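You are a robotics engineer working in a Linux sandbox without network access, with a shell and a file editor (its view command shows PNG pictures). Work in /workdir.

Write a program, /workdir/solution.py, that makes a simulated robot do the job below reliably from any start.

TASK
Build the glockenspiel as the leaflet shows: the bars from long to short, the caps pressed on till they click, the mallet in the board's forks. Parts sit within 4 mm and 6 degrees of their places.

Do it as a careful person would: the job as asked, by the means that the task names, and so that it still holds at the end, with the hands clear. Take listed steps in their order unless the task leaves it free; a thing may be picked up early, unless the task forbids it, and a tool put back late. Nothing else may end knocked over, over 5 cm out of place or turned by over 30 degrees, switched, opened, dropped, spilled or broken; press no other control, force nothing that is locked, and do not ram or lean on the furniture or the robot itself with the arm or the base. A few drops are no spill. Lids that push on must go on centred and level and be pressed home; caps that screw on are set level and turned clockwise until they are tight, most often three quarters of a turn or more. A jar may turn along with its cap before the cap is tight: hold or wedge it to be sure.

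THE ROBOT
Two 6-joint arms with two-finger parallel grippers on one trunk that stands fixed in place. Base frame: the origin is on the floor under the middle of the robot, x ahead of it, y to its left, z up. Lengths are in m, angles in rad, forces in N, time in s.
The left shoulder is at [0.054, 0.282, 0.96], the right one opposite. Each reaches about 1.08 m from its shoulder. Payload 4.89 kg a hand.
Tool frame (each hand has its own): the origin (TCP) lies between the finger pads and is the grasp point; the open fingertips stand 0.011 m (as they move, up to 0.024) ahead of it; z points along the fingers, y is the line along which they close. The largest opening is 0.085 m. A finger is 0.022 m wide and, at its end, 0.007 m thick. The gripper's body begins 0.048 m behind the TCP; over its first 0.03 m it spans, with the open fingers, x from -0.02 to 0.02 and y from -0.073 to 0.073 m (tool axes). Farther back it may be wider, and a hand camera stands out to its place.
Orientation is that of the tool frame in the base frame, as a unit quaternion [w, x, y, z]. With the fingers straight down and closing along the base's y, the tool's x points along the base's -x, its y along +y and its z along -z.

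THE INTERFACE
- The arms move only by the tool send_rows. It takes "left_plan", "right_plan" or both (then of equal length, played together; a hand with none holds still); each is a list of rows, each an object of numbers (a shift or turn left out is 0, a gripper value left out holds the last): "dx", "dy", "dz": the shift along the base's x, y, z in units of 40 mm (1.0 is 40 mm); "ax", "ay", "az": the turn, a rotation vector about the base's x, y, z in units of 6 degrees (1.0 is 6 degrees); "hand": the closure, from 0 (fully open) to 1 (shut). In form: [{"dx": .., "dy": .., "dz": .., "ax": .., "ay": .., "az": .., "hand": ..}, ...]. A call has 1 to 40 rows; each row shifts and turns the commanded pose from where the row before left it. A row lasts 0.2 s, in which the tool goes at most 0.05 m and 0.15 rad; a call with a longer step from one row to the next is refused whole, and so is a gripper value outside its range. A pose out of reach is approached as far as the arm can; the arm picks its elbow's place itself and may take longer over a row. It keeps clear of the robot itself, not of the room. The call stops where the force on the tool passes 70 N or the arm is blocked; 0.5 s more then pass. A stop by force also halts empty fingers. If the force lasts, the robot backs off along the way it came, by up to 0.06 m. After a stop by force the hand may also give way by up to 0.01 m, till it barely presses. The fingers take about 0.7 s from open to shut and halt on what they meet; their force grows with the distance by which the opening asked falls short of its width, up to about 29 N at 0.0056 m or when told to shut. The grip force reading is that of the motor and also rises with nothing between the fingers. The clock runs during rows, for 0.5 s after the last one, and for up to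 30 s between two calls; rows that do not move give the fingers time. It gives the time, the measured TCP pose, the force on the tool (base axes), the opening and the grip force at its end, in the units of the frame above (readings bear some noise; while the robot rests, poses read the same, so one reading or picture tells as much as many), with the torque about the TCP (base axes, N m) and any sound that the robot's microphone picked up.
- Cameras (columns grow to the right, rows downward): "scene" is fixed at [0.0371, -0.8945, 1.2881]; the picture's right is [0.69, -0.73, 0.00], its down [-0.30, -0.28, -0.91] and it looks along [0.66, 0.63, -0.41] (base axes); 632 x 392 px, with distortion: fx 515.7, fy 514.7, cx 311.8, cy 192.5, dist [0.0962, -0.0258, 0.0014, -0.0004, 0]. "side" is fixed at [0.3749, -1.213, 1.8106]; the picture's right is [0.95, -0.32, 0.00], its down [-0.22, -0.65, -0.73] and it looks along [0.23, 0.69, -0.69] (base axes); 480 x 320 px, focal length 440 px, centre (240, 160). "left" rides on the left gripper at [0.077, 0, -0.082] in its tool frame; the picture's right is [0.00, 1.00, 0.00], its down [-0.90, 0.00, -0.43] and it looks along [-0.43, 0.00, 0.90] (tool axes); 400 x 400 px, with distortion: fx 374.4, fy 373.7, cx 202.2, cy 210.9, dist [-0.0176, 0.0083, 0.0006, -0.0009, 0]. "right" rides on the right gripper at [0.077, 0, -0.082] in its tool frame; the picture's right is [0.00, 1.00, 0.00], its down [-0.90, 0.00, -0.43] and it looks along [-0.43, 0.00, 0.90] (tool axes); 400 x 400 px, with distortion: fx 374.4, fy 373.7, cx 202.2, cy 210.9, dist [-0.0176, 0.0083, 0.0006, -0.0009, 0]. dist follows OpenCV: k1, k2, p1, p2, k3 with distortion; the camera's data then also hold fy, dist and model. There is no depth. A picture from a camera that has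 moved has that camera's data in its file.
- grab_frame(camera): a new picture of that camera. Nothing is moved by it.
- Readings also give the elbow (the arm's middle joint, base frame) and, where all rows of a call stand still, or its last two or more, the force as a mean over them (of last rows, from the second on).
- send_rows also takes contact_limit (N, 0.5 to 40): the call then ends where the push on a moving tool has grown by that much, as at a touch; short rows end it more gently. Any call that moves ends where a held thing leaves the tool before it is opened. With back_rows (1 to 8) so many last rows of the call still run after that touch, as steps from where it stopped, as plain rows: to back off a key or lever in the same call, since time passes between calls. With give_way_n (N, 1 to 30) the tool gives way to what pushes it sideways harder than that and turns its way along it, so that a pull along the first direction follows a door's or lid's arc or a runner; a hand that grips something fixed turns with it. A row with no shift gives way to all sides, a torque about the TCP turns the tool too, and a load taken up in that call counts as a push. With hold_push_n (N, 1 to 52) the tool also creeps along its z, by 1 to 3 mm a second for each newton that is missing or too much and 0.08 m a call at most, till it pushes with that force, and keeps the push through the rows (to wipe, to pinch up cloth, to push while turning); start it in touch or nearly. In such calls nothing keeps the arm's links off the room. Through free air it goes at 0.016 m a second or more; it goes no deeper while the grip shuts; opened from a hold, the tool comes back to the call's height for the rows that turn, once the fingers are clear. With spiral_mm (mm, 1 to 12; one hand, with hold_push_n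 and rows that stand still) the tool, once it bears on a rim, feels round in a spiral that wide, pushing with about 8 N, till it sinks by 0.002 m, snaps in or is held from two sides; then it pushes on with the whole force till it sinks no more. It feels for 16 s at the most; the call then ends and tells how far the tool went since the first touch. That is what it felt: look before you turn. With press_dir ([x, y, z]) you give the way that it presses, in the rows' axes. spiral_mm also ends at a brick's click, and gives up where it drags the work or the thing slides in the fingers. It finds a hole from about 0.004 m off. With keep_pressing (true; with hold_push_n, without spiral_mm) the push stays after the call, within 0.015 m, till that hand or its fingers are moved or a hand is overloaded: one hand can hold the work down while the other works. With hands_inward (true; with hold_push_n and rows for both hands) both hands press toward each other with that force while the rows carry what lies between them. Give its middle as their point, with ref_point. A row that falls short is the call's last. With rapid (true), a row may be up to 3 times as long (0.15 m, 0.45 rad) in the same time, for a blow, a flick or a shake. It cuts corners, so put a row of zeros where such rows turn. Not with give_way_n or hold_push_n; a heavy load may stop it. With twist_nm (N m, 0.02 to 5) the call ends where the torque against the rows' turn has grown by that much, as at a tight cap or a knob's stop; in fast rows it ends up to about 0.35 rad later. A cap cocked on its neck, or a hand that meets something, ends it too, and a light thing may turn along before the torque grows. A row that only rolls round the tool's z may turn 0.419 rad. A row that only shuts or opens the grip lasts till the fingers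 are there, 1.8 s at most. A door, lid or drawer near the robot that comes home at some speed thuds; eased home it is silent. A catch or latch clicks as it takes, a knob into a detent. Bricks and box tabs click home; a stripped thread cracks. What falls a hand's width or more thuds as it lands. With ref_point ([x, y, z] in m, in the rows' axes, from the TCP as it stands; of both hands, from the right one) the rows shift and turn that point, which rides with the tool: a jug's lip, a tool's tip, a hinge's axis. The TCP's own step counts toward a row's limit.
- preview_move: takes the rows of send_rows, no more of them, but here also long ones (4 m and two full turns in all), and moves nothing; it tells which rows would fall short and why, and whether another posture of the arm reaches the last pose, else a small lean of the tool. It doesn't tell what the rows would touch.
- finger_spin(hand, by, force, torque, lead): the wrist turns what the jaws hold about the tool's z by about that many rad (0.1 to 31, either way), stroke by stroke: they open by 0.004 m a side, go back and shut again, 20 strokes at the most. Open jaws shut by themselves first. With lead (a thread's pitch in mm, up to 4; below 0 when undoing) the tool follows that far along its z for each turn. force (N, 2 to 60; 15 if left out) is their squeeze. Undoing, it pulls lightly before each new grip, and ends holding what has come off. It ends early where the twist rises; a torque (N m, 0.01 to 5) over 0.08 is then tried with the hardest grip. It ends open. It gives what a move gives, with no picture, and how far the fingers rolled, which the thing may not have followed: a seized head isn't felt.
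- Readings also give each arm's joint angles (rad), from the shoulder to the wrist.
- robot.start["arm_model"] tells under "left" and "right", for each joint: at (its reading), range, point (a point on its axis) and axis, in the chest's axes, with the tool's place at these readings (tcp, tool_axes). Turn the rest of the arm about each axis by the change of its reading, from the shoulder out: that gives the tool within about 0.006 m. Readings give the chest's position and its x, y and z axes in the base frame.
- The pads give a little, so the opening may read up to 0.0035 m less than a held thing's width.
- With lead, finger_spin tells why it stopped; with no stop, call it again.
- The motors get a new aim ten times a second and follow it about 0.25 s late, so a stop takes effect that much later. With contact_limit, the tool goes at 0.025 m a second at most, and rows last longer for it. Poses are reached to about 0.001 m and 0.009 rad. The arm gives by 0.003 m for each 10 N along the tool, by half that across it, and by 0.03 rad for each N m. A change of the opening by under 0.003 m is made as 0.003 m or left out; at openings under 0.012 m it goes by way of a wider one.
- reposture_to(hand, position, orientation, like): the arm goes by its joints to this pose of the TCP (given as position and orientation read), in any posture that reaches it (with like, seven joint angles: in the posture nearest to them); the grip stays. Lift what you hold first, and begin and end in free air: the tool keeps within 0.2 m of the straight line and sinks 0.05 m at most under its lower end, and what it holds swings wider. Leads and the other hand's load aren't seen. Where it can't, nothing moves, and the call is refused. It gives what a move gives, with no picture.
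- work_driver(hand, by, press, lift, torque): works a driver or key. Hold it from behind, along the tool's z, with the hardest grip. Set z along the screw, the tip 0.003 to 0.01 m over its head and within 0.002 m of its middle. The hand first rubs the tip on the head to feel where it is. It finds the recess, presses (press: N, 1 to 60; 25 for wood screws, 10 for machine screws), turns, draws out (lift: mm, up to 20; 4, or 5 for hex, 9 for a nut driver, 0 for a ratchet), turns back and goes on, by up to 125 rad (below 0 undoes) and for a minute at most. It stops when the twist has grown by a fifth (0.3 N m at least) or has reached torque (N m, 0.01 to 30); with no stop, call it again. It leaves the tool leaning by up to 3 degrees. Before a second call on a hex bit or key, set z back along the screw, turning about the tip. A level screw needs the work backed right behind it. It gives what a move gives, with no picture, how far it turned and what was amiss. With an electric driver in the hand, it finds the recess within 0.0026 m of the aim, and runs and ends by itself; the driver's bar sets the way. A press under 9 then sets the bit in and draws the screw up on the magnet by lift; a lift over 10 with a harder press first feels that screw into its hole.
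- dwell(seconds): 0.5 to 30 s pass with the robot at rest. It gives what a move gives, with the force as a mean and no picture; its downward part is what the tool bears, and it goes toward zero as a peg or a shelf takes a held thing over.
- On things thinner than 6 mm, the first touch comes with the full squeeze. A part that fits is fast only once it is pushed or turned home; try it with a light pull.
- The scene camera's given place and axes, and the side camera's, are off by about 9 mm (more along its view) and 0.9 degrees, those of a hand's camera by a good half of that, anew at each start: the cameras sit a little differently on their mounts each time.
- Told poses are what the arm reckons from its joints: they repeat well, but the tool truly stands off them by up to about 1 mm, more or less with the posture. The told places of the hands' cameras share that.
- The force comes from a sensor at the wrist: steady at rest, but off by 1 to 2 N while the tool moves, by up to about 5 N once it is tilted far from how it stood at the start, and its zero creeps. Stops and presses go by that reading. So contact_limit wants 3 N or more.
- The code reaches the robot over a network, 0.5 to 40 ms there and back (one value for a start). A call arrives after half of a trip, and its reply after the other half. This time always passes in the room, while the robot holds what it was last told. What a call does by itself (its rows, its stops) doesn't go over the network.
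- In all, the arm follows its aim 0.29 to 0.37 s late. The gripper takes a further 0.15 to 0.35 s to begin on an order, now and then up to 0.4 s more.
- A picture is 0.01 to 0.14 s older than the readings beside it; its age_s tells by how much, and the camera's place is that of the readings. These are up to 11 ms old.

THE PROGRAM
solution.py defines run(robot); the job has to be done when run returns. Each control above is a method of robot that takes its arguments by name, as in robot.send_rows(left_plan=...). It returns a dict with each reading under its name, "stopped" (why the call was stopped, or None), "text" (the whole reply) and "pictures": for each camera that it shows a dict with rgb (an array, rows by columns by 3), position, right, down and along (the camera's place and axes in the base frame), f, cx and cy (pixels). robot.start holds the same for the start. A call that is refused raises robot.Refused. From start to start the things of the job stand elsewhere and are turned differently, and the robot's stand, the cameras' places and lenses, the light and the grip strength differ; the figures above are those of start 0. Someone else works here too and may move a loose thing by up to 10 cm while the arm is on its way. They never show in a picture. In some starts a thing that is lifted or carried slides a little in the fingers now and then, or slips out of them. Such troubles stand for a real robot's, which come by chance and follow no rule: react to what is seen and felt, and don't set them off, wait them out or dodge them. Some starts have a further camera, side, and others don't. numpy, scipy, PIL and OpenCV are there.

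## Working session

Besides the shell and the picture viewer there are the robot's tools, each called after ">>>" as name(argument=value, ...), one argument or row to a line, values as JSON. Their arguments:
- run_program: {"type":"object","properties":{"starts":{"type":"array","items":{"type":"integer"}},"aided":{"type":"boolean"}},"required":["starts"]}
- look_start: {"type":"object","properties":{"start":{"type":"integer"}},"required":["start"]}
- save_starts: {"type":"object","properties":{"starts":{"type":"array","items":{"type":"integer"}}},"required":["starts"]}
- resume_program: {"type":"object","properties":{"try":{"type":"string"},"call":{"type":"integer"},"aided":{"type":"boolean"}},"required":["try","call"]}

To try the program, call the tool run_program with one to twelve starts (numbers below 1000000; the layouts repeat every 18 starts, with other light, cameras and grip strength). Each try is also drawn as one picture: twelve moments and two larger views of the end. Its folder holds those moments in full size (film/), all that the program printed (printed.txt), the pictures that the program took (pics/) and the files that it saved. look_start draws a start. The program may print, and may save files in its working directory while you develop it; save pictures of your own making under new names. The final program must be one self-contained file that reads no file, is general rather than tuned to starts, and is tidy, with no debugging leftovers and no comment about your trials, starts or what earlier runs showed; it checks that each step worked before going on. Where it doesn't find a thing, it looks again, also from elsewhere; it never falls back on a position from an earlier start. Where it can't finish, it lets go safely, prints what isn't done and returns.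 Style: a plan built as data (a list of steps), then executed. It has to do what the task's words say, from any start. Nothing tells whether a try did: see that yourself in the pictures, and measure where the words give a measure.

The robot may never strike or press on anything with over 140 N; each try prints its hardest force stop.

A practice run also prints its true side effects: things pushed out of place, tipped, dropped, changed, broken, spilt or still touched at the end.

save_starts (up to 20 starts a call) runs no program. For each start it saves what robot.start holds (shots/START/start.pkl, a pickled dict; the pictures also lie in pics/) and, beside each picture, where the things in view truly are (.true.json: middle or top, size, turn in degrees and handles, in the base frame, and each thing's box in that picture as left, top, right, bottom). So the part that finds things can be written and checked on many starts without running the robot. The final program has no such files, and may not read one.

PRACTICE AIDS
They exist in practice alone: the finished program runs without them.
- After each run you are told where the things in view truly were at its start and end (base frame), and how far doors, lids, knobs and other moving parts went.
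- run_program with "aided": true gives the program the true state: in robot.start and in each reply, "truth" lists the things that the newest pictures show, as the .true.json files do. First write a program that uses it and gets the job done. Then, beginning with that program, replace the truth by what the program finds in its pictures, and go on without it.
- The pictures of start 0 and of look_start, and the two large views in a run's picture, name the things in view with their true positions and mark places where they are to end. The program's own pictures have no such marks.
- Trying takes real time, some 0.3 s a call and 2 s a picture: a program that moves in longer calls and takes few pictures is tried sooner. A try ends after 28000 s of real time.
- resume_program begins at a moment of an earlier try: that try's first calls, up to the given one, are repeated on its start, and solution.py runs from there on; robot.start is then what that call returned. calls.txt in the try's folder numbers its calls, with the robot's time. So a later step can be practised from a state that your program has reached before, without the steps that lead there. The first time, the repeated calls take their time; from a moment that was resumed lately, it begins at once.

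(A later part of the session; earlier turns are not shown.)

>>> run_program(
  starts=[181,182,183,184,185,186,187,188,189,190,191,192],
)

```text
start 181: the program ran to its end; ended at 728 s after 458 calls; force stops 0; side effects: none; picture: runs/050_start181/film.png
truly, at the start (base frame, m): glockenspiel board middle [0.801, 0.017, 0.735], turned -85.0 degrees; red felted rail middle [0.739, -0.225, 0.739], turned -3.0 degrees; green felted rail middle [0.845, -0.268, 0.736], turned 2.0 degrees; red bar middle [0.674, 0.379, 0.734], turned -101.0 degrees; orange bar middle [0.844, 0.321, 0.734], turned -118.0 degrees; yellow bar middle [0.654, 0.271, 0.734], turned -101.0 degrees; green bar middle [0.895, 0.418, 0.734], turned -118.0 degrees; teal bar middle [0.819, 0.272, 0.734], turned -118.0 degrees; blue bar middle [0.685, 0.433, 0.734], turned -101.0 degrees; purple bar middle [0.87, 0.369, 0.734], turned -118.0 degrees; pink bar middle [0.664, 0.325, 0.734], turned -101.0 degrees; mallet middle [0.623, 0.0, 0.741], turned -86.0 degrees; pin cap middle [0.79, -0.182, 0.726], turned 96.0 degrees; pin cap middle [0.777, -0.342, 0.726], turned -106.0 degrees; pin cap middle [0.96, -0.37, 0.726], turned 145.0 degrees; pin cap middle [0.821, -0.364, 0.726], turned 6.0 degrees
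truly, at the end (base frame, m): glockenspiel board middle [0.802, 0.017, 0.735], turned -85.0 degrees; red felted rail middle [0.858, 0.022, 0.748], turned 91.0 degrees; green felted rail middle [0.783, 0.016, 0.745], turned 98.0 degrees; red bar middle [0.812, 0.131, 0.753], turned -86.0 degrees; orange bar middle [0.815, 0.099, 0.753], turned -86.0 degrees; yellow bar middle [0.817, 0.067, 0.753], turned -85.0 degrees; green bar middle [0.82, 0.035, 0.753], turned -85.0 degrees; teal bar middle [0.822, 0.003, 0.753], turned -86.0 degrees; blue bar middle [0.825, -0.029, 0.753], turned -86.0 degrees; purple bar middle [0.827, -0.061, 0.753], turned -86.0 degrees; pink bar middle [0.83, -0.093, 0.753], turned -86.0 degrees; mallet middle [0.708, 0.01, 0.746], turned -86.0 degrees; pin cap middle [0.855, 0.134, 0.763], turned 130.0 degrees; pin cap middle [0.858, 0.038, 0.763], turned -56.0 degrees; pin cap middle [0.86, -0.058, 0.763], turned -166.0 degrees; pin cap middle [0.858, 0.006, 0.763], turned 56.0 degrees

start 182: the program ran to its end; ended at 734 s after 495 calls; force stops 0; side effects: none; picture: runs/050_start182/film.png
truly, at the start (base frame, m): glockenspiel board middle [0.83, -0.084, 0.735], turned -89.0 degrees; red felted rail middle [0.614, -0.215, 0.739], turned -90.0 degrees; green felted rail middle [0.898, -0.358, 0.736], turned -173.0 degrees; red bar middle [0.712, 0.246, 0.734], turned -85.0 degrees; orange bar middle [0.913, 0.195, 0.734], turned -98.0 degrees; yellow bar middle [0.721, 0.136, 0.734], turned -85.0 degrees; green bar middle [0.928, 0.304, 0.734], turned -98.0 degrees; teal bar middle [0.905, 0.14, 0.734], turned -98.0 degrees; blue bar middle [0.708, 0.301, 0.734], turned -85.0 degrees; purple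 bar middle [0.92, 0.249, 0.734], turned -98.0 degrees; pink bar middle [0.716, 0.191, 0.734], turned -85.0 degrees; mallet middle [0.666, -0.065, 0.741], turned -89.0 degrees; pin cap middle [0.889, -0.482, 0.726], turned 106.0 degrees; pin cap middle [0.768, -0.456, 0.726], turned -71.0 degrees; pin cap middle [0.726, -0.472, 0.726], turned 75.0 degrees; pin cap middle [0.82, -0.27, 0.726], turned 24.0 degrees
truly, at the end (base frame, m): glockenspiel board middle [0.832, -0.083, 0.735], turned -89.0 degrees; red felted rail middle [0.888, -0.082, 0.748], turned -92.0 degrees; green felted rail middle [0.812, -0.083, 0.745], turned -85.0 degrees; red bar middle [0.848, 0.029, 0.753], turned -89.0 degrees; orange bar middle [0.849, -0.003, 0.753], turned -88.0 degrees; yellow bar middle [0.85, -0.034, 0.753], turned -89.0 degrees; green bar middle [0.851, -0.066, 0.753], turned -88.0 degrees; teal bar middle [0.851, -0.097, 0.753], turned -89.0 degrees; blue bar middle [0.852, -0.131, 0.753], turned -89.0 degrees; purple bar middle [0.853, -0.162, 0.753], turned -89.0 degrees; pink bar middle [0.853, -0.194, 0.753], turned -89.0 degrees; mallet middle [0.737, -0.086, 0.746], turned -88.0 degrees; pin cap middle [0.886, -0.13, 0.763], turned 167.0 degrees; pin cap middle [0.888, -0.098, 0.763], turned -9.0 degrees; pin cap middle [0.885, -0.162, 0.763], turned 136.0 degrees; pin cap middle [0.89, -0.034, 0.763], turned 56.0 degrees
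Trying to calibrate the right camera: the right camera's views of the board don't agree.

start 183: the program ran to its end; ended at 745 s after 462 calls; force stops 0; side effects: none; picture: runs/050_start183/film.png
truly, at the start (base frame, m): glockenspiel board middle [0.876, 0.009, 0.735], turned -96.0 degrees; red felted rail middle [0.829, -0.195, 0.739], turned -2.0 degrees; green felted rail middle [0.829, -0.28, 0.736], turned -3.0 degrees; red bar middle [0.722, 0.372, 0.734], turned -91.0 degrees; orange bar middle [0.936, 0.301, 0.734], turned -82.0 degrees; yellow bar middle [0.721, 0.262, 0.734], turned -91.0 degrees; green bar middle [0.92, 0.409, 0.734], turned -82.0 degrees; teal bar middle [0.944, 0.246, 0.734], turned -82.0 degrees; blue bar middle [0.723, 0.427, 0.734], turned -91.0 degrees; purple bar middle [0.928, 0.355, 0.734], turned -82.0 degrees; pink bar middle [0.722, 0.317, 0.734], turned -91.0 degrees; mallet middle [0.641, -0.063, 0.741], turned -92.0 degrees; pin cap middle [0.826, -0.364, 0.726], turned -106.0 degrees; pin cap middle [0.68, -0.343, 0.726], turned -58.0 degrees; pin cap middle [0.632, -0.232, 0.726], turned 86.0 degrees; pin cap middle [0.717, -0.36, 0.726], turned 79.0 degrees
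truly, at the end (base frame, m): glockenspiel board middle [0.877, 0.009, 0.735], turned -96.0 degrees; red felted rail middle [0.933, 0.004, 0.748], turned 81.0 degrees; green felted rail middle [0.858, 0.012, 0.745], turned 88.0 degrees; red bar middle [0.908, 0.119, 0.753], turned -96.0 degrees; orange bar middle [0.905, 0.088, 0.753], turned -96.0 degrees; yellow bar middle [0.901, 0.055, 0.753], turned -96.0 degrees; green bar middle [0.898, 0.024, 0.753], turned -96.0 degrees; teal bar middle [0.895, -0.009, 0.753], turned -96.0 degrees; blue bar middle [0.891, -0.04, 0.753], turned -96.0 degrees; purple bar middle [0.888, -0.071, 0.753], turned -96.0 degrees; pink bar middle [0.885, -0.104, 0.753], turned -96.0 degrees; mallet middle [0.783, 0.019, 0.746], turned -95.0 degrees; pin cap middle [0.936, 0.02, 0.763], turned -67.0 degrees; pin cap middle [0.921, -0.075, 0.763], turned -19.0 degrees; pin cap middle [0.941, 0.051, 0.763], turned 80.0 degrees; pin cap middle [0.926, -0.043, 0.763], turned 118.0 degrees

start 184: the program ran to its end; ended at 745 s after 471 calls; force stops 0; side effects: none; picture: runs/050_start184/film.png
truly, at the start (base frame, m): glockenspiel board middle [0.856, -0.088, 0.735], turned 90.0 degrees; red felted rail middle [0.821, -0.284, 0.739], turned 2.0 degrees; green felted rail middle [0.965, -0.393, 0.736], turned -1.0 degrees; red bar middle [0.732, 0.267, 0.734], turned -90.0 degrees; orange bar middle [0.924, 0.18, 0.734], turned -109.0 degrees; yellow bar middle [0.731, 0.157, 0.734], turned -90.0 degrees; green bar middle [0.96, 0.284, 0.734], turned -109.0 degrees; teal bar middle [0.906, 0.128, 0.734], turned -109.0 degrees; blue bar middle [0.732, 0.322, 0.734], turned -90.0 degrees; purple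 bar middle [0.942, 0.232, 0.734], turned -109.0 degrees; pink bar middle [0.731, 0.212, 0.734], turned -90.0 degrees; mallet middle [0.679, -0.019, 0.741], turned -74.0 degrees; pin cap middle [0.668, -0.334, 0.726], turned -75.0 degrees; pin cap middle [0.789, -0.383, 0.726], turned -106.0 degrees; pin cap middle [0.832, -0.428, 0.726], turned 32.0 degrees; pin cap middle [0.694, -0.187, 0.726], turned -60.0 degrees
truly, at the end (base frame, m): glockenspiel board middle [0.858, -0.087, 0.735], turned 90.0 degrees; red felted rail middle [0.803, -0.088, 0.748], turned 87.0 degrees; green felted rail middle [0.878, -0.088, 0.745], turned 94.0 degrees; red bar middle [0.84, -0.201, 0.753], turned -90.0 degrees; orange bar middle [0.84, -0.168, 0.753], turned -90.0 degrees; yellow bar middle [0.841, -0.137, 0.753], turned -90.0 degrees; green bar middle [0.84, -0.104, 0.753], turned -90.0 degrees; teal bar middle [0.839, -0.073, 0.753], turned -90.0 degrees; blue bar middle [0.84, -0.041, 0.753], turned -90.0 degrees; purple bar middle [0.839, -0.008, 0.753], turned -90.0 degrees; pink bar middle [0.839, 0.025, 0.753], turned -90.0 degrees; mallet middle [0.953, -0.087, 0.746], turned 91.0 degrees; pin cap middle [0.799, -0.168, 0.763], turned -29.0 degrees; pin cap middle [0.802, -0.104, 0.763], turned -46.0 degrees; pin cap middle [0.804, -0.072, 0.763], turned 122.0 degrees; pin cap middle [0.797, -0.2, 0.763], turned -45.0 degrees

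start 185: the program ran to its end; ended at 725 s after 462 calls; force stops 0; side effects: none; picture: runs/050_start185/film.png
truly, at the start (base frame, m): glockenspiel board middle [0.79, -0.095, 0.735], turned -96.0 degrees; red felted rail middle [0.743, -0.314, 0.739], turned 0.0 degrees; green felted rail middle [0.728, -0.385, 0.736], turned 0.0 degrees; red bar middle [0.66, 0.23, 0.734], turned -88.0 degrees; orange bar middle [0.91, 0.205, 0.734], turned -123.0 degrees; yellow bar middle [0.664, 0.121, 0.734], turned -88.0 degrees; green bar middle [0.969, 0.297, 0.734], turned -123.0 degrees; teal bar middle [0.88, 0.159, 0.734], turned -123.0 degrees; blue bar middle [0.658, 0.285, 0.734], turned -88.0 degrees; purple bar middle [0.939, 0.251, 0.734], turned -123.0 degrees; pink bar middle [0.662, 0.175, 0.734], turned -88.0 degrees; mallet middle [0.608, -0.099, 0.741], turned -99.0 degrees; pin cap middle [0.567, -0.325, 0.726], turned -17.0 degrees; pin cap middle [0.92, -0.48, 0.726], turned 178.0 degrees; pin cap middle [0.94, -0.301, 0.726], turned 146.0 degrees; pin cap middle [0.779, -0.484, 0.726], turned 89.0 degrees
truly, at the end (base frame, m): glockenspiel board middle [0.792, -0.095, 0.735], turned -96.0 degrees; red felted rail middle [0.848, -0.1, 0.748], turned 81.0 degrees; green felted rail middle [0.773, -0.092, 0.745], turned 88.0 degrees; red bar middle [0.822, 0.016, 0.753], turned -96.0 degrees; orange bar middle [0.819, -0.017, 0.753], turned -96.0 degrees; yellow bar middle [0.816, -0.048, 0.753], turned -96.0 degrees; green bar middle [0.812, -0.079, 0.753], turned -96.0 degrees; teal bar middle [0.809, -0.112, 0.753], turned -96.0 degrees; blue bar middle [0.806, -0.143, 0.753], turned -96.0 degrees; purple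 bar middle [0.802, -0.176, 0.753], turned -96.0 degrees; pink bar middle [0.799, -0.207, 0.753], turned -96.0 degrees; mallet middle [0.697, -0.085, 0.746], turned -96.0 degrees; pin cap middle [0.85, -0.084, 0.763], turned 52.0 degrees; pin cap middle [0.845, -0.116, 0.763], turned -128.0 degrees; pin cap middle [0.861, -0.021, 0.763], turned -144.0 degrees; pin cap middle [0.84, -0.148, 0.763], turned 143.0 degrees

start 186: the program ran to its end; ended at 805 s after 503 calls; force stops 0; side effects: none; picture: runs/050_start186/film.png
truly, at the start (base frame, m): glockenspiel board middle [0.79, 0.06, 0.735], turned -92.0 degrees; red felted rail middle [0.727, -0.158, 0.739], turned 0.0 degrees; green felted rail middle [0.872, -0.389, 0.736], turned 166.0 degrees; red bar middle [0.646, 0.395, 0.734], turned -89.0 degrees; orange bar middle [0.825, 0.354, 0.734], turned -88.0 degrees; yellow bar middle [0.649, 0.285, 0.734], turned -89.0 degrees; green bar middle [0.821, 0.464, 0.734], turned -88.0 degrees; teal bar middle [0.827, 0.299, 0.734], turned -88.0 degrees; blue bar middle [0.645, 0.45, 0.734], turned -89.0 degrees; purple bar middle [0.823, 0.409, 0.734], turned -88.0 degrees; pink bar middle [0.648, 0.34, 0.734], turned -89.0 degrees; mallet middle [0.6, 0.061, 0.741], turned -92.0 degrees; pin cap middle [1.002, -0.291, 0.726], turned 132.0 degrees; pin cap middle [0.698, -0.327, 0.726], turned 36.0 degrees; pin cap middle [0.645, -0.238, 0.726], turned 114.0 degrees; pin cap middle [0.935, -0.177, 0.726], turned -14.0 degrees
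truly, at the end (base frame, m): glockenspiel board middle [0.791, 0.06, 0.735], turned -92.0 degrees; red felted rail middle [0.847, 0.059, 0.748], turned -96.0 degrees; green felted rail middle [0.771, 0.062, 0.745], turned -89.0 degrees; red bar middle [0.814, 0.173, 0.753], turned -92.0 degrees; orange bar middle [0.813, 0.141, 0.753], turned -92.0 degrees; yellow bar middle [0.812, 0.109, 0.753], turned -92.0 degrees; green bar middle [0.81, 0.076, 0.753], turned -92.0 degrees; teal bar middle [0.809, 0.044, 0.753], turned -92.0 degrees; blue bar middle [0.808, 0.013, 0.753], turned -92.0 degrees; purple bar middle [0.806, -0.019, 0.753], turned -92.0 degrees; pink bar middle [0.805, -0.052, 0.753], turned -92.0 degrees; mallet middle [0.697, 0.066, 0.746], turned -92.0 degrees; pin cap middle [0.84, -0.021, 0.763], turned -170.0 degrees; pin cap middle [0.836, -0.053, 0.763], turned 79.0 degrees; pin cap middle [0.843, 0.011, 0.763], turned 142.0 degrees; pin cap middle [0.852, 0.106, 0.763], turned 28.0 degrees
Trying to fit the blue bar's cap: the fingers didn't shut on the blue bar's cap.

start 187: the program ran to its end; ended at 776 s after 494 calls; force stops 0; side effects: none; picture: runs/050_start187/film.png
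truly, at the start (base frame, m): glockenspiel board middle [0.791, -0.004, 0.735], turned -91.0 degrees; red felted rail middle [0.736, -0.21, 0.739], turned 2.0 degrees; green felted rail middle [0.765, -0.262, 0.736], turned 0.0 degrees; red bar middle [0.678, 0.302, 0.734], turned -87.0 degrees; orange bar middle [0.856, 0.303, 0.734], turned -89.0 degrees; yellow bar middle [0.684, 0.192, 0.734], turned -87.0 degrees; green bar middle [0.853, 0.413, 0.734], turned -89.0 degrees; teal bar middle [0.857, 0.248, 0.734], turned -89.0 degrees; blue bar middle [0.675, 0.357, 0.734], turned -87.0 degrees; purple bar middle [0.854, 0.358, 0.734], turned -89.0 degrees; pink bar middle [0.681, 0.247, 0.734], turned -87.0 degrees; mallet middle [0.594, 0.025, 0.741], turned -95.0 degrees; pin cap middle [0.784, -0.342, 0.726], turned 5.0 degrees; pin cap middle [0.635, -0.348, 0.726], turned -167.0 degrees; pin cap middle [0.878, -0.314, 0.726], turned -30.0 degrees; pin cap middle [0.953, -0.25, 0.726], turned -89.0 degrees
truly, at the end (base frame, m): glockenspiel board middle [0.792, -0.004, 0.735], turned -91.0 degrees; red felted rail middle [0.849, -0.004, 0.748], turned 86.0 degrees; green felted rail middle [0.772, -0.003, 0.745], turned 93.0 degrees; red bar middle [0.812, 0.11, 0.753], turned -91.0 degrees; orange bar middle [0.812, 0.077, 0.753], turned -91.0 degrees; yellow bar middle [0.811, 0.046, 0.753], turned -91.0 degrees; green bar middle [0.811, 0.012, 0.753], turned -91.0 degrees; teal bar middle [0.811, -0.019, 0.753], turned -91.0 degrees; blue bar middle [0.81, -0.051, 0.753], turned -91.0 degrees; purple bar middle [0.81, -0.084, 0.753], turned -91.0 degrees; pink bar middle [0.809, -0.116, 0.753], turned -91.0 degrees; mallet middle [0.697, -0.002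, 0.746], turned -90.0 degrees; pin cap middle [0.845, -0.052, 0.763], turned 50.0 degrees; pin cap middle [0.843, -0.084, 0.763], turned -123.0 degrees; pin cap middle [0.85, 0.012, 0.763], turned 14.0 degrees; pin cap middle [0.852, 0.044, 0.763], turned -30.0 degrees

start 188: the program ran to its end; ended at 703 s after 472 calls; force stops 0; side effects: none; picture: runs/050_start188/film.png
truly, at the start (base frame, m): glockenspiel board middle [0.837, 0.064, 0.735], turned -88.0 degrees; red felted rail middle [0.796, -0.376, 0.739], turned -1.0 degrees; green felted rail middle [0.821, -0.261, 0.736], turned -4.0 degrees; red bar middle [0.706, 0.38, 0.734], turned -89.0 degrees; orange bar middle [0.918, 0.352, 0.734], turned -91.0 degrees; yellow bar middle [0.709, 0.271, 0.734], turned -89.0 degrees; green bar middle [0.92, 0.462, 0.734], turned -91.0 degrees; teal bar middle [0.916, 0.297, 0.734], turned -91.0 degrees; blue bar middle [0.705, 0.435, 0.734], turned -89.0 degrees; purple bar middle [0.919, 0.407, 0.734], turned -91.0 degrees; pink bar middle [0.708, 0.326, 0.734], turned -89.0 degrees; mallet middle [0.648, 0.04, 0.741], turned -84.0 degrees; pin cap middle [0.874, -0.174, 0.726], turned -97.0 degrees; pin cap middle [0.713, -0.17, 0.726], turned -50.0 degrees; pin cap middle [0.758, -0.171, 0.726], turned 31.0 degrees; pin cap middle [0.703, -0.135, 0.726], turned 85.0 degrees
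truly, at the end (base frame, m): glockenspiel board middle [0.838, 0.064, 0.735], turned -88.0 degrees; red felted rail middle [0.894, 0.066, 0.748], turned 88.0 degrees; green felted rail middle [0.818, 0.064, 0.745], turned 95.0 degrees; red bar middle [0.853, 0.178, 0.753], turned -88.0 degrees; orange bar middle [0.854, 0.145, 0.753], turned -88.0 degrees; yellow bar middle [0.855, 0.113, 0.753], turned -88.0 degrees; green bar middle [0.856, 0.081, 0.753], turned -89.0 degrees; teal bar middle [0.857, 0.05, 0.753], turned -88.0 degrees; blue bar middle [0.858, 0.017, 0.753], turned -88.0 degrees; purple bar middle [0.859, -0.014, 0.753], turned -88.0 degrees; pink bar middle [0.859, -0.047, 0.753], turned -89.0 degrees; mallet middle [0.743, 0.061, 0.746], turned -88.0 degrees; pin cap middle [0.896, 0.146, 0.763], turned -95.0 degrees; pin cap middle [0.894, 0.05, 0.763], turned -78.0 degrees; pin cap middle [0.895, 0.082, 0.763], turned -12.0 degrees; pin cap middle [0.895, 0.114, 0.763], turned 58.0 degrees

start 189: the program ran to its end; ended at 690 s after 463 calls; force stops 0; side effects: none; picture: runs/050_start189/film.png
truly, at the start (base frame, m): glockenspiel board middle [0.877, -0.016, 0.735], turned -175.0 degrees; red felted rail middle [0.861, -0.215, 0.739], turned -8.0 degrees; green felted rail middle [0.773, -0.334, 0.736], turned 172.0 degrees; red bar middle [0.716, 0.308, 0.734], turned -101.0 degrees; orange bar middle [0.948, 0.232, 0.734], turned -110.0 degrees; yellow bar middle [0.695, 0.2, 0.734], turned -101.0 degrees; green bar middle [0.985, 0.336, 0.734], turned -110.0 degrees; teal bar middle [0.929, 0.181, 0.734], turned -110.0 degrees; blue bar middle [0.727, 0.362, 0.734], turned -101.0 degrees; purple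 bar middle [0.966, 0.284, 0.734], turned -110.0 degrees; pink bar middle [0.705, 0.254, 0.734], turned -101.0 degrees; mallet middle [0.656, -0.082, 0.741], turned -79.0 degrees; pin cap middle [0.773, -0.453, 0.726], turned -102.0 degrees; pin cap middle [0.802, -0.492, 0.726], turned 155.0 degrees; pin cap middle [0.74, -0.477, 0.726], turned -15.0 degrees; pin cap middle [0.946, -0.416, 0.726], turned 98.0 degrees
truly, at the end (base frame, m): glockenspiel board middle [0.878, -0.016, 0.735], turned -175.0 degrees; red felted rail middle [0.884, -0.07, 0.748], turned 2.0 degrees; green felted rail middle [0.877, 0.004, 0.745], turned -172.0 degrees; red bar middle [0.992, -0.023, 0.753], turned -175.0 degrees; orange bar middle [0.96, -0.025, 0.753], turned -175.0 degrees; yellow bar middle [0.929, -0.028, 0.753], turned -175.0 degrees; green bar middle [0.896, -0.031, 0.753], turned -175.0 degrees; teal bar middle [0.865, -0.034, 0.753], turned -175.0 degrees; blue bar middle [0.834, -0.037, 0.753], turned -175.0 degrees; purple bar middle [0.801, -0.039, 0.753], turned -175.0 degrees; pink bar middle [0.769, -0.042, 0.753], turned -175.0 degrees; mallet middle [0.871, 0.079, 0.746], turned -175.0 degrees; pin cap middle [0.9, -0.07, 0.763], turned -67.0 degrees; pin cap middle [0.804, -0.073, 0.763], turned 175.0 degrees; pin cap middle [0.836, -0.072, 0.763], turned 6.0 degrees; pin cap middle [0.996, -0.067, 0.763], turned 119.0 degrees

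start 190: the program ran to its end; ended at 716 s after 455 calls; force stops 0; side effects: none; picture: runs/050_start190/film.png
truly, at the start (base frame, m): glockenspiel board middle [0.803, -0.112, 0.735], turned -92.0 degrees; red felted rail middle [0.78, -0.318, 0.739], turned 2.0 degrees; green felted rail middle [0.715, -0.392, 0.736], turned 3.0 degrees; red bar middle [0.668, 0.207, 0.734], turned -88.0 degrees; orange bar middle [0.879, 0.198, 0.734], turned -111.0 degrees; yellow bar middle [0.671, 0.097, 0.734], turned -88.0 degrees; green bar middle [0.919, 0.3, 0.734], turned -111.0 degrees; teal bar middle [0.859, 0.147, 0.734], turned -111.0 degrees; blue bar middle [0.666, 0.262, 0.734], turned -88.0 degrees; purple bar middle [0.899, 0.249, 0.734], turned -111.0 degrees; pink bar middle [0.669, 0.152, 0.734], turned -88.0 degrees; mallet middle [0.61, -0.083, 0.741], turned -91.0 degrees; pin cap middle [0.651, -0.23, 0.726], turned 166.0 degrees; pin cap middle [0.604, -0.236, 0.726], turned 96.0 degrees; pin cap middle [0.905, -0.389, 0.726], turned 164.0 degrees; pin cap middle [0.595, -0.299, 0.726], turned 177.0 degrees
truly, at the end (base frame, m): glockenspiel board middle [0.805, -0.112, 0.735], turned -92.0 degrees; red felted rail middle [0.861, -0.113, 0.748], turned 85.0 degrees; green felted rail middle [0.786, -0.111, 0.745], turned 92.0 degrees; red bar middle [0.828, -0.001, 0.753], turned -92.0 degrees; orange bar middle [0.826, -0.032, 0.753], turned -91.0 degrees; yellow bar middle [0.825, -0.063, 0.753], turned -91.0 degrees; green bar middle [0.825, -0.096, 0.753], turned -91.0 degrees; teal bar middle [0.823, -0.128, 0.753], turned -91.0 degrees; blue bar middle [0.822, -0.159, 0.753], turned -91.0 degrees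; purple bar middle [0.821, -0.192, 0.753], turned -91.0 degrees; pink bar middle [0.82, -0.224, 0.753], turned -91.0 degrees; mallet middle [0.711, -0.109, 0.746], turned -92.0 degrees; pin cap middle [0.871, -0.001, 0.763], turned 149.0 degrees; pin cap middle [0.868, -0.033, 0.763], turned 140.0 degrees; pin cap middle [0.865, -0.065, 0.763], turned -153.0 degrees; pin cap middle [0.859, -0.129, 0.763], turned -141.0 degrees

start 191: the program ran to its end; ended at 717 s after 466 calls; force stops 0; side effects: none; picture: runs/050_start191/film.png
truly, at the start (base frame, m): glockenspiel board middle [0.813, 0.015, 0.735], turned -86.0 degrees; red felted rail middle [0.84, -0.196, 0.739], turned 175.0 degrees; green felted rail middle [0.764, -0.283, 0.736], turned 176.0 degrees; red bar middle [0.674, 0.335, 0.734], turned -91.0 degrees; orange bar middle [0.879, 0.273, 0.734], turned -91.0 degrees; yellow bar middle [0.671, 0.225, 0.734], turned -91.0 degrees; green bar middle [0.881, 0.383, 0.734], turned -91.0 degrees; teal bar middle [0.878, 0.218, 0.734], turned -91.0 degrees; blue bar middle [0.675, 0.39, 0.734], turned -91.0 degrees; purple bar middle [0.88, 0.328, 0.734], turned -91.0 degrees; pink bar middle [0.672, 0.28, 0.734], turned -91.0 degrees; mallet middle [0.623, 0.078, 0.741], turned -94.0 degrees; pin cap middle [0.697, -0.412, 0.726], turned -131.0 degrees; pin cap middle [0.626, -0.155, 0.726], turned 69.0 degrees; pin cap middle [0.877, -0.385, 0.726], turned -3.0 degrees; pin cap middle [0.633, -0.102, 0.726], turned 26.0 degrees
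truly, at the end (base frame, m): glockenspiel board middle [0.815, 0.016, 0.735], turned -86.0 degrees; red felted rail middle [0.871, 0.02, 0.748], turned -90.0 degrees; green felted rail middle [0.794, 0.015, 0.745], turned -83.0 degrees; red bar middle [0.826, 0.129, 0.753], turned -87.0 degrees; orange bar middle [0.828, 0.098, 0.753], turned -86.0 degrees; yellow bar middle [0.83, 0.066, 0.753], turned -86.0 degrees; green bar middle [0.832, 0.034, 0.753], turned -86.0 degrees; teal bar middle [0.834, 0.003, 0.753], turned -86.0 degrees; blue bar middle [0.836, -0.03, 0.753], turned -86.0 degrees; purple bar middle [0.838, -0.062, 0.753], turned -87.0 degrees; pink bar middle [0.84, -0.094, 0.753], turned -87.0 degrees; mallet middle [0.719, 0.01, 0.746], turned -86.0 degrees; pin cap middle [0.871, -0.028, 0.763], turned -67.0 degrees; pin cap middle [0.87, 0.1, 0.763], turned 28.0 degrees; pin cap middle [0.871, 0.036, 0.763], turned 61.0 degrees; pin cap middle [0.87, 0.132, 0.763], turned 15.0 degrees

start 192: the program ran to its end; ended at 1230 s after 753 calls; force stops 0; side effects: none; picture: runs/050_start192/film.png
truly, at the start (base frame, m): glockenspiel board middle [0.809, -0.048, 0.735], turned 95.0 degrees; red felted rail middle [0.753, -0.268, 0.739], turned 2.0 degrees; green felted rail middle [0.738, -0.308, 0.736], turned 2.0 degrees; red bar middle [0.655, 0.279, 0.734], turned -79.0 degrees; orange bar middle [0.846, 0.213, 0.734], turned -84.0 degrees; yellow bar middle [0.676, 0.171, 0.734], turned -79.0 degrees; green bar middle [0.834, 0.322, 0.734], turned -84.0 degrees; teal bar middle [0.852, 0.158, 0.734], turned -84.0 degrees; blue bar middle [0.644, 0.333, 0.734], turned -79.0 degrees; purple bar middle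 [0.84, 0.268, 0.734], turned -84.0 degrees; pink bar middle [0.665, 0.225, 0.734], turned -79.0 degrees; mallet middle [0.589, 0.005, 0.741], turned -91.0 degrees; pin cap middle [0.918, -0.404, 0.726], turned 25.0 degrees; pin cap middle [0.767, -0.402, 0.726], turned -8.0 degrees; pin cap middle [0.651, -0.447, 0.726], turned 152.0 degrees; pin cap middle [0.774, -0.364, 0.726], turned -13.0 degrees
truly, at the end (base frame, m): glockenspiel board middle [0.811, -0.048, 0.735], turned 95.0 degrees; red felted rail middle [0.756, -0.053, 0.748], turned 91.0 degrees; green felted rail middle [0.831, -0.047, 0.745], turned 98.0 degrees; red bar middle [0.802, -0.161, 0.753], turned -86.0 degrees; orange bar middle [0.799, -0.13, 0.753], turned -86.0 degrees; yellow bar middle [0.796, -0.098, 0.753], turned -86.0 degrees; green bar middle [0.794, -0.066, 0.753], turned -86.0 degrees; teal bar middle [0.791, -0.035, 0.753], turned -86.0 degrees; blue bar middle [0.788, -0.002, 0.753], turned -86.0 degrees; purple bar middle [0.786, 0.029, 0.753], turned -86.0 degrees; pink bar middle [0.783, 0.062, 0.753], turned -85.0 degrees; mallet middle [0.906, -0.041, 0.746], turned 95.0 degrees; pin cap middle [0.753, 0.06, 0.763], turned 152.0 degrees; pin cap middle [0.757, -0.101, 0.763], turned 59.0 degrees; pin cap middle [0.755, -0.005, 0.763], turned -114.0 degrees; pin cap middle [0.758, -0.133, 0.763], turned 7.0 degrees
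Trying to fit the red rail: the red rail isn't in the hand.
Trying to fit the red rail: it slipped out of the fingers.
Trying to fit the green rail: it slipped out of the fingers.
Trying to fit the green bar: it slipped out of the fingers.
Trying to fit the blue bar's cap: it slipped out of the fingers.
Leaving a cap for later: it slipped out of the fingers.
```

```bash
cd /workdir && cp solution.py solution_050.py && ls runs/050_start192 runs/050_start192/pics | head -20 && cat > endviews.py <<'EOF'
import sys,glob,cv2,numpy as np
ims=[]
for d in sorted(glob.glob('runs/%s_start*'%sys.argv[1])):
    p=sorted(glob.glob(d+'/pics/*.png'),key=lambda f:int(f.split('/')[-1].split('_')[0]))
    im=cv2.resize(cv2.imread(p[-2]),(330,330),interpolation=cv2.INTER_AREA)
    cv2.putText(im,d.split('start')[1],(5,20),0,0.7,(0,255,255),2); ims.append(im)
while len(ims)%4: ims.append(np.zeros_like(ims[0]))
cv2.imwrite('v/a.png',np.vstack([np.hstack(ims[i:i+4]) for i in range(0,len(ims),4)]))
EOF
python3 endviews.py 050
```

```text
runs/050_start192:
calls.txt
film
film.png
pics
printed.txt
solution.py

runs/050_start192/pics:
000_left.json
000_left.png
000_right.json
000_right.png
000_scene.json
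000_scene.png
000_side.json
000_side.png
004_scene.json
004_scene.png
006_right.json
```

View /workdir/v/a.png

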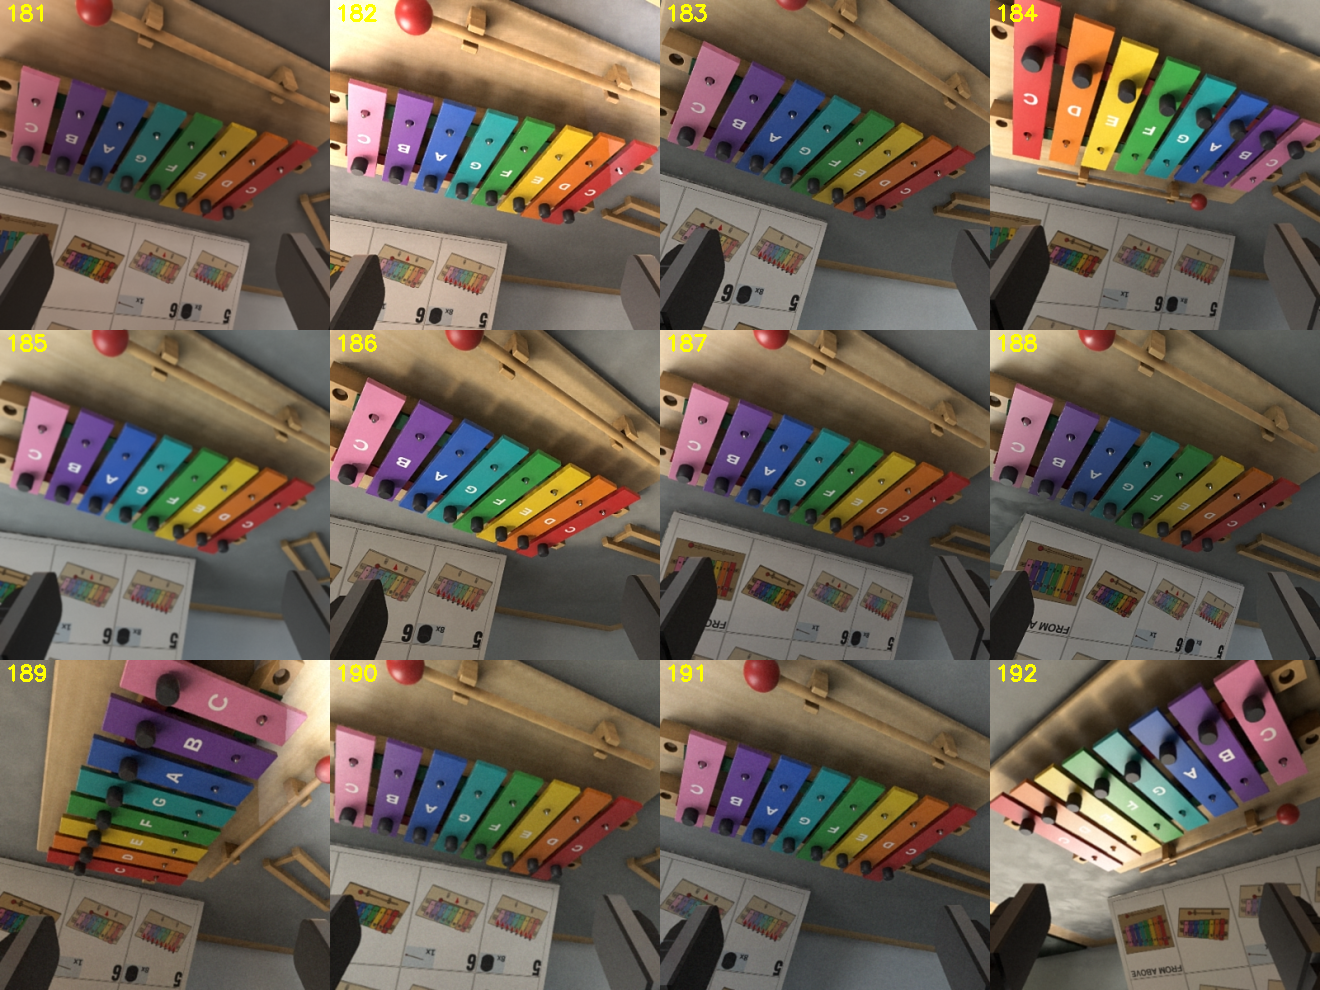

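```bash
cd /workdir && cat src/f_grasps.py && sed -n '/^def way_out/,$p' src/f_turning.py && grep -n "^def \|^class " src/a_kit.py
```

```text
# ---------------------------------------------------------------- choosing a grasp

LEANS = np.arange(-15, 46, 5) * DEG
CANTS = np.array([0, -6, 6, -12, 12, -17, 17, -22, 22]) * DEG
SPARES = mm(16, 9)
RELEASE_SPARE = 7 * MM
# A bar is let go this far over its seat, since the fingers are as thick as the gap to the next bar.
DROPS = {"rail": 0.0, "bar": 7.5 * MM, "cap": 0.0, "mallet": 0.5 * MM}


@dataclass
class Grasp:
    """`held` is the part's pose in the tool frame; the turns say which of its like sides is taken and seated.

    With a `path` of tool poses, the part isn't seated but laid down along it. `may_turn` says that it does
    no harm if the part turns between the pads.
    """
    part: Part
    arm: Arm
    held: np.ndarray
    width: float
    opening: float
    pick_turn: float = 0.0
    seat_turn: float = 0.0
    nudge: tuple = (0, 0, 0)
    path: list = None
    may_turn: bool = False

    @property
    def load(self):
        return self.part.room(self.held)

    @property
    def pose(self):
        """The held part's pose in the base frame."""
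        return self.arm.tool @ self.held


def grip_pose(hold, lean, cant, offset, facing, floor):
    """The tool's pose in a part's frame: the covered piece of the pads centred on it, the tips over the floor."""
    tool = stance(facing, lean, cant)
    pad = apply(tool, [(x, 0, tip_reach(hold.width) - back) for x in np.linspace(-PAD_HALF, PAD_HALF, 12)
                       for back in np.linspace(0, PAD_LENGTH, 39)])
    lowest = min(apply(tool, corners(box))[:, 2].min() for box in finger_boxes(hold.width + SPARES[-1]))
    height = max(hold.low - hold.width / 4 * abs(np.sin(cant)) - pad[:, 2].min(), floor + 1.2 * MM - lowest)
    covered = pad[pad[:, 2] + height < max(hold.high, pad[:, 2].min() + height + MM)].mean(0)
    return shifted(tool, (offset - covered[0], -covered[1], height))


def bites(hold, grip):
    """Tells whether both pads get far enough down the part."""
    tips = [[(x, side * hold.width / 2, tip_reach(hold.width)) for x in (-PAD_HALF, PAD_HALF)] for side in (-1, 1)]
    return apply(grip, tips)[..., 2].min(1).max() < hold.shallowest


def over(tool, height, load=()):
    """The tool pose, raised as far as needed to have the hand and its load at this height or above."""
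    lowest = min(apply(frame, corners(box))[:, 2].min() for frame, box in carried(tool, hand_room(0) + list(load)))
    return raised(tool, max(0, height - lowest))


def withdrawn(tool, distance):
    """The tool pose, moved as nearly upward as it can be with the pads keeping to their planes."""
    return shifted(tool, distance * unit(UP - tool[2, 1] * tool[:3, 1]))


def crowding(tool, opening, room):
    """A cost for how near the hand comes to things; infinite if it would touch one."""
    gap = gaps(carried(tool, hand_room(opening)), room).min(0)
    return np.inf if gap.min() < 0.3 * MM else 12 * np.sum(ramp(-gap, -6 * MM, 0) ** 2)


def pinches(tool, width, room):
    """Tells whether the fingers, shutting to this width, would take hold of something in the room."""
    jaws = np.array([(-PAD_HALF, PAD_HALF), (-width / 2 - 4 * MM, width / 2 + 4 * MM), (0, tip_reach(width) - MM)])
    return gaps([(tool, jaws)], room).min() < 0


def strain(arm, tool):
    """A cost for how awkward a pose is for the arm; infinite if it is out of reach."""
    above = raised(tool, 30 * MM)
    if not arm.reaches(above):
        return np.inf
    stretch, roll = arm.posture(above)
    near_limit = max(ramp(stretch, 0.77, MOST_STRETCH), ramp(-stretch, -0.23, -LEAST_STRETCH))
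    return 60 * near_limit ** 2 + 10 * stretch + 4 * roll ** 2


def wariness(arm, tool):
    """A cost for how like a pose is to those at which the arm has missed a part."""
    def unlike(miss):
        sines = np.linalg.norm(np.cross(tool[:3, 1:3].T, miss[:3, 1:3].T), axis=1)
        return np.linalg.norm((tool - miss) @ (0, 0, tip_reach(0), 1)) / (20 * MM) + sines.sum()

    return sum(30 * max(0, 1 - unlike(miss)) for miss in arm.misses)


def best_turn(arm, frame, turns, grip, openings, room):
    """Cost, turn and opening with which the arm gets best at a part that lies at this pose."""
    tools = [turned(frame, turn) @ grip for turn in turns]
    options = [(strain(arm, tool) + wariness(arm, tool) + 5 * rank, turn, opening, tool)
               for turn, tool in zip(turns, tools) for rank, opening in enumerate(openings)]
    best = np.inf, None, None
    for cost, turn, opening, tool in sorted(options, key=lambda option: option[0]):
        if cost < best[0]:
            best = min(best, (cost + crowding(tool, opening, room), turn, opening), key=lambda option: option[0])
    return best


def ways_to_hold(part):
    """The ways to hold the part, the plainest first: cost, whether it is shallow, and lean, cant, offset, facing."""
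    hold, thin = part.hold, part.kind in ("bar", "mallet")
    cants, depths = (CANTS, {False: 0, True: 50}) if thin else (CANTS[:1], {False: 0})
    if part.kind == "bar" and part.handled:  # it may lie on another, which mustn't come along
        depths[False] = 150
    facings = {np.pi: 0, 0.0: 40} if part.kind == "mallet" else {0.0: 0}  # the camera is best on the ball's side
    liked_lean, offset_cost = (15, 0.7) if part.kind == "bar" else (5, 0.2)
    ways = []
    for shallow, lean, cant, offset, facing in product(depths, LEANS, cants, hold.offsets, facings):
        slant = abs(lean / DEG - liked_lean)
        cost = 0.5 * slant + 0.03 * slant ** 2 + 3 * abs(cant) / DEG + offset_cost * abs(offset - hold.offsets[0]) / MM
        ways.append((cost + facings[facing] + depths[shallow], shallow, (lean, cant, offset, facing)))
    return sorted(ways)


def plan_grasp(part, goal, arms, room):
    """The easiest grasp by which one arm can take the part and bring it to the goal; None if there is none."""
    hold = part.hold
    best_cost, best = np.inf, None
    for (cost, shallow, way), arm in product(ways_to_hold(part), arms):
        if cost >= best_cost:
            break
        grip = grip_pose(hold, *way, floor=part.boxes[0][2, 0] if shallow else arm.table - part.pose[2, 3])
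        if not bites(hold, grip) or gaps([(grip, box) for box in BODY_BOXES], part.room(np.eye(4))).min() < 2 * MM:
            continue
        seat_cost, seat_turn, _ = best_turn(arm, raised(goal, DROPS[part.kind]), hold.turns, grip,
                                            [hold.width + RELEASE_SPARE], room)
        if cost + seat_cost < best_cost:
            turns = [turn for turn in hold.turns if not pinches(turned(part.pose, turn) @ grip, hold.width, room)]
            pick_cost, pick_turn, opening = best_turn(arm, part.pose, turns, grip, hold.width + SPARES, room)
            if cost + seat_cost + pick_cost < best_cost:
                best_cost = cost + seat_cost + pick_cost
                best = Grasp(part, arm, inverse(grip), hold.width, opening, pick_turn, seat_turn)
    return best


def plan_press(top, arms, room):
    """An arm, and the pose in which its shut fingertips bear on this point: if need be, with their rim."""
    leans = sorted(LEANS, key=lambda lean: (lean < 0, abs(lean)))
    yaws = np.array([0, 30, -30, 60, -60, 90, -90]) * DEG
    for aside, yaw, lean, arm in product(mm(0, -6, 6, -10, 10), yaws, leans, arms):
        tool = stance(arm.bearing(top) + yaw, lean)
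        tool = shifted(tool, top - apply(tool, (0.8 * PAD_HALF * np.sign(lean), aside, tip_reach(0))))
        if strain(arm, tool) < 25 + 4 * yaw ** 2 and crowding(raised(tool, 3 * MM), 0, room) < np.inf:
            return arm, tool
    raise Trouble("there is no room for the fingertips")
def way_out(part, room):
    """The place for the fingertips, and their level shift from there, that best free a hemmed-in part.

    A cap is wiped along by its top; a long part is pushed slantwise by one end.
    """
    def freedom(way):
        place, shift = way
        boxes = [(shifted(part.pose, share * shift), part.boxes[0]) for share in (0.15, 0.3, 0.6, 1)]
        boxes += [(level(place + share * shift), mm((-12, 12), (-12, 12), (1, 50))) for share in (0, 1)]
        return np.clip(gaps(boxes, around).min(1), -20 * MM, (15 * MM,) * 4 + (0, 0)) @ (4, 3, 2, 1, 20, 3)

    foot = apply(part.pose, corners(part.boxes[0]))[:, 2].min()
    around = [(frame, box) for frame, box in room if apply(frame, corners(box))[:, 2].max() > foot + 2.5 * MM]
    if part.kind == "cap":
        ways = [(part.middle + CAP_MIDDLE, 32 * MM * heading(yaw)) for yaw in np.arange(24) * 15 * DEG]
    else:
        under, reach = np.r_[part.pose[:2, 3], foot], 16 * MM - part.boxes[0][0, 0]
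        ways = [(under - reach * heading(yaw), 55 * MM * heading(yaw + slant * DEG))
                for yaw in yaw_of(part.pose) + np.array(HALF_TURNS) for slant in (-25, 25)]
    return max(ways, key=freedom)
23:def pose(place=(0, 0, 0), turn=(0, 0, 0)):
31:def level(place, yaw=0.0):
35:def inverse(matrix):
39:def apply(matrix, points):
43:def shifted(matrix, shift):
47:def raised(matrix, height):
51:def turned(matrix, yaw):
56:def turn_of(matrix):
60:def yaw_of(matrix):
64:def tilt_of(matrix):
68:def heading(yaw):
72:def unit(vectors):
76:def apart(a, b):
84:def corners(box):
88:def carried(frame, room):
92:def solids(room):
99:def gaps(first, second):
110:def hidden(points, eye, room):
128:def line(a, b, outward, cue):
135:def arc(centre, radius, cue, middle=0.0, span=2 * np.pi, axes=((1, 0, 0), (0, 1, 0))):
143:class Slab:
176:class Block:
192:class Hole:
204:class Rod:
219:class Pin:
236:class Flank:
250:class Drum:
270:class Ball:
282:class Piece:
```

```bash
cd /workdir && sed -n 28,135p src/a_kit.py; cat d_drop5.py; cat mkresume.py; cat retrack.py | head -40
```

```text
    return matrix


def level(place, yaw=0.0):
    return pose(place, (0, 0, yaw))


def inverse(matrix):
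    return np.linalg.inv(matrix)


def apply(matrix, points):
    return np.asarray(points, float) @ matrix[:3, :3].T + matrix[:3, 3]


def shifted(matrix, shift):
    return pose(shift) @ matrix


def raised(matrix, height):
    return shifted(matrix, height * UP)


def turned(matrix, yaw):
    """The pose, turned about its own z."""
    return matrix @ level((0, 0, 0), yaw)


def turn_of(matrix):
    return Rotation.from_matrix(matrix[:3, :3]).as_rotvec()


def yaw_of(matrix):
    return np.arctan2(matrix[1, 0], matrix[0, 0])


def tilt_of(matrix):
    return np.arccos(np.clip(matrix[2, 2], -1, 1))


def heading(yaw):
    return np.array([np.cos(yaw), np.sin(yaw), 0.0])


def unit(vectors):
    return vectors / np.maximum(np.linalg.norm(vectors, axis=-1, keepdims=True), 1e-12)


def apart(a, b):
    """Distance between two places, seen from above."""
    return np.linalg.norm((np.asarray(a) - b)[..., :2], axis=-1)


# ---------------------------------------------------------------- boxes
# A box is its three ranges in its own frame. The room that a thing takes is a list of (pose, box) pairs.

def corners(box):
    return np.array(list(product(*box)))


def carried(frame, room):
    return [(frame @ place, box) for place, box in room]


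def solids(room):
    """Middles, axes (as rows) and half sizes of the boxes."""
    frames, boxes = map(np.array, zip(*room))
    axes = frames[:, :3, :3].transpose(0, 2, 1)
    return frames[:, :3, 3] + np.einsum("bi,bik->bk", boxes.mean(2), axes), axes, np.ptp(boxes, axis=2) / 2


def gaps(first, second):
    """For each pair of boxes, how far apart they are at least; below zero where they overlap."""
    (middle_a, axes_a, half_a), (middle_b, axes_b, half_b) = solids(first), solids(second)
    axes_a, axes_b = np.broadcast_arrays(axes_a[:, None], axes_b[None])
    crossed = np.cross(axes_a[:, :, :, None], axes_b[:, :, None]).reshape(len(first), len(second), 9, 3)
    axes = unit(np.concatenate([axes_a, axes_b, crossed + 1e-9], axis=2))
    spans = (np.abs(axes @ axes_a.swapaxes(2, 3)) @ half_a[:, None, :, None]
             + np.abs(axes @ axes_b.swapaxes(2, 3)) @ half_b[None, :, :, None])
    return np.max(np.abs(axes @ (middle_b[None] - middle_a[:, None])[..., None]) - spans, axis=(2, 3))


def hidden(points, eye, room):
    """Which of the points the boxes hide from the eye."""
    if not room:
        return np.zeros(len(points), bool)
    middles, axes, halves = solids(room)
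    start = np.einsum("bik,bk->bi", axes, eye - middles)[:, None]
    ray = (points - eye) @ axes.swapaxes(1, 2) + 1e-12
    near, far = (-start - np.sign(ray) * halves[:, None]) / ray, (-start + np.sign(ray) * halves[:, None]) / ray
    return np.any(np.maximum(near.max(2), 0) < np.minimum(far.min(2), 0.995), axis=0)


# ---------------------------------------------------------------- outlines
# An outline gives, for an eye in the part's frame: points on the part's visible edges, the edges'
# directions, the outward directions, and the cue by which such an edge is told in a picture.

EDGE_STEP = 2 * MM


def line(a, b, outward, cue):
    a, b = np.array(a, float), np.array(b, float)
    count = max(2, round(np.linalg.norm(b - a) / EDGE_STEP))
    points = a + (np.arange(count)[:, None] + 0.5) / count * (b - a)
    return points, np.tile(unit(b - a), (count, 1)), np.tile(outward, (count, 1)), cue


def arc(centre, radius, cue, middle=0.0, span=2 * np.pi, axes=((1, 0, 0), (0, 1, 0))):
# parts are let go on purpose right beside things
_DONE={}
def _place(b,part):
    k=int(abs(b.board.pose[0,3]*1e7))%2; s=1 if k else -1
    return {'green rail':(mm(0,-112.5-8-3,0),0,14),'red bar':(mm(s*(155+12.5+3),-20,0),90,12),'orange bar':(mm(60*s,-112.5-12.5-2,0),0,30),
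     'yellow bar':(mm(60,-22-8-12.5-4,9.5),3,22),'mallet':(mm(0,-112.5-11,0),0,38)}.get(part.name)
_al=Builder.align
def _align(s):
    g=s.grasp; b=s.bench; arm=g.arm
    n=_DONE.get(g.part.name,0); _DONE[g.part.name]=n+1; p=_place(b,g.part)
    if n or p is None: return _al(s)
    ts=[b.board.pose@level(p[0]+p[2]*MM*UP,p[1]*DEG+t)@inverse(g.held) for t in HALF_TURNS]
    t=min(ts,key=lambda t:strain(arm,t))
    if strain(arm,t)==np.inf: return _al(s)
    b.travel(arm,raised(t,0.03),g.load); arm.move(t,contact_limit=5); _l('DROP #%d'%_N[0],g.part.name,_f(g.pose))
    arm.grip(g.width+0.008); arm.move(raised(arm.tool,0.03)); arm.grip(0.0); raise Trouble('(let go)')
Builder.align=_align
_mp=make_plan
def make_plan(b,bu): return [s for s in _mp(b,bu) if not any(w in s.words for w in('cap','teal','blue','purple','pink','green bar','check'))]
import sys,pickle,glob,os
d=glob.glob('/workdir/runs/%s*'%sys.argv[1])[0]; S=pickle.load(open(d+'/states.pkl','rb'))[sys.argv[2].split('>')[0]]; st,rec=pickle.load(open(d+'/rec.pkl','rb'))
A=pickle.load(open(d+'/states.pkl','rb'))
from retrack import ground_of
S['ground']=ground_of(A)
st=dict(st); st['pictures']={c:{k:v for k,v in p.items() if k!='rgb'} for c,p in st['pictures'].items()}
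last=[r for n,k,r in rec[:S['n']] if n!='grab_frame'][-1]
open('/workdir/d_resume.py','w').write("""
_S,_ST,_LAST=_pk.loads(%r)
_mp=make_plan; _bi=Bench.__init__
def _binit(b,robot):
    now=robot.start; robot.start=_ST; _bi(b,robot)
    for p,v in zip([b.board]+b.parts,_S['parts']): p.pose,p.fitted,p.clicked,p.rack_pose,p.handled=(*v,False)[:5]
    for a,v in zip(b.arms,_S['arms']): a.camera.offset,a.camera.gains,a.table,a.base,a.mount=v; a.reading=now if 'left_position' in now else _LAST
    b.ground=_S['ground']; b.leaflet=_S['leaflet']; b.stands=_S.get('stands',[c.pose[:3,3] for c in b.loose_caps if c.pose is not None]); b.busy=None if _S['busy'] is None else b.arms[_S['busy']]
Bench.__init__=_binit
def make_plan(*a):
    P=_mp(*a); W=[s.words for s in P]; k=W.index(%r); return P[k:k+%d]
"""%(pickle.dumps((S,st,last)),sys.argv[2].split('>')[-1],int(sys.argv[3]) if len(sys.argv)>3 else 99))
os.system('cd /workdir && python3 build.py d_log.py d_resume.py '+' '.join(sys.argv[4:])); print(os.path.basename(d),'call',S['n']+len(open(d+'/calls.txt').read().strip().split(chr(10)))-len(rec))
from dev import *
class FR:
    def __init__(s,st): s.start=st
def ground_of(S):
    st=S.get('fit the red rail') or list(S.values())[-1]; P=[make_board(),make_rail('red',1),make_rail('green',-1)]+[make_bar(i) for i in range(8)]+[make_cap(i) for i in range(8)]+[make_mallet()]
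    pts=[apply(v[0],corners(p.boxes[0])) for p,v in zip(P,st['parts']) if v[0] is not None]
    return ConvexHull(np.vstack(pts)[:,:2]).equations if pts else None
def bench_at(R,n):
    """bench in the state of the step in which call n lies"""
    S=pickle.load(open(R.dir+'/states.pkl','rb')); st=max((s for s in S.values() if s['n']<n),key=lambda s:s['n'])
    b=Bench(FR(R.start))
    for p,(po,fi,cl,ra,*_) in zip([b.board]+b.parts,st['parts']): p.pose,p.fitted,p.clicked,p.rack_pose=po,fi,cl,ra
    for a,(off,g,t,base,m) in zip(b.arms,st['arms']): a.camera.offset,a.camera.gains,a.table=off,g,t
    b.ground=ground_of(S); b.leaflet=st['leaflet']; b.stands=st['stands']; return b
def prepared(R,d):
    b=bench_at(R,d['n']); f=R.mk(d,False); side=[k for k in R.rec[d['n']-1][2]['pictures']]
    b.busy=b.arms[0 if side==['left'] else 1]
    b.board.pose=d['guess']
    for p,(o,po) in zip(b.parts,d['kids']): p.pose,p.fitted=po,True
    return b,f.views
```

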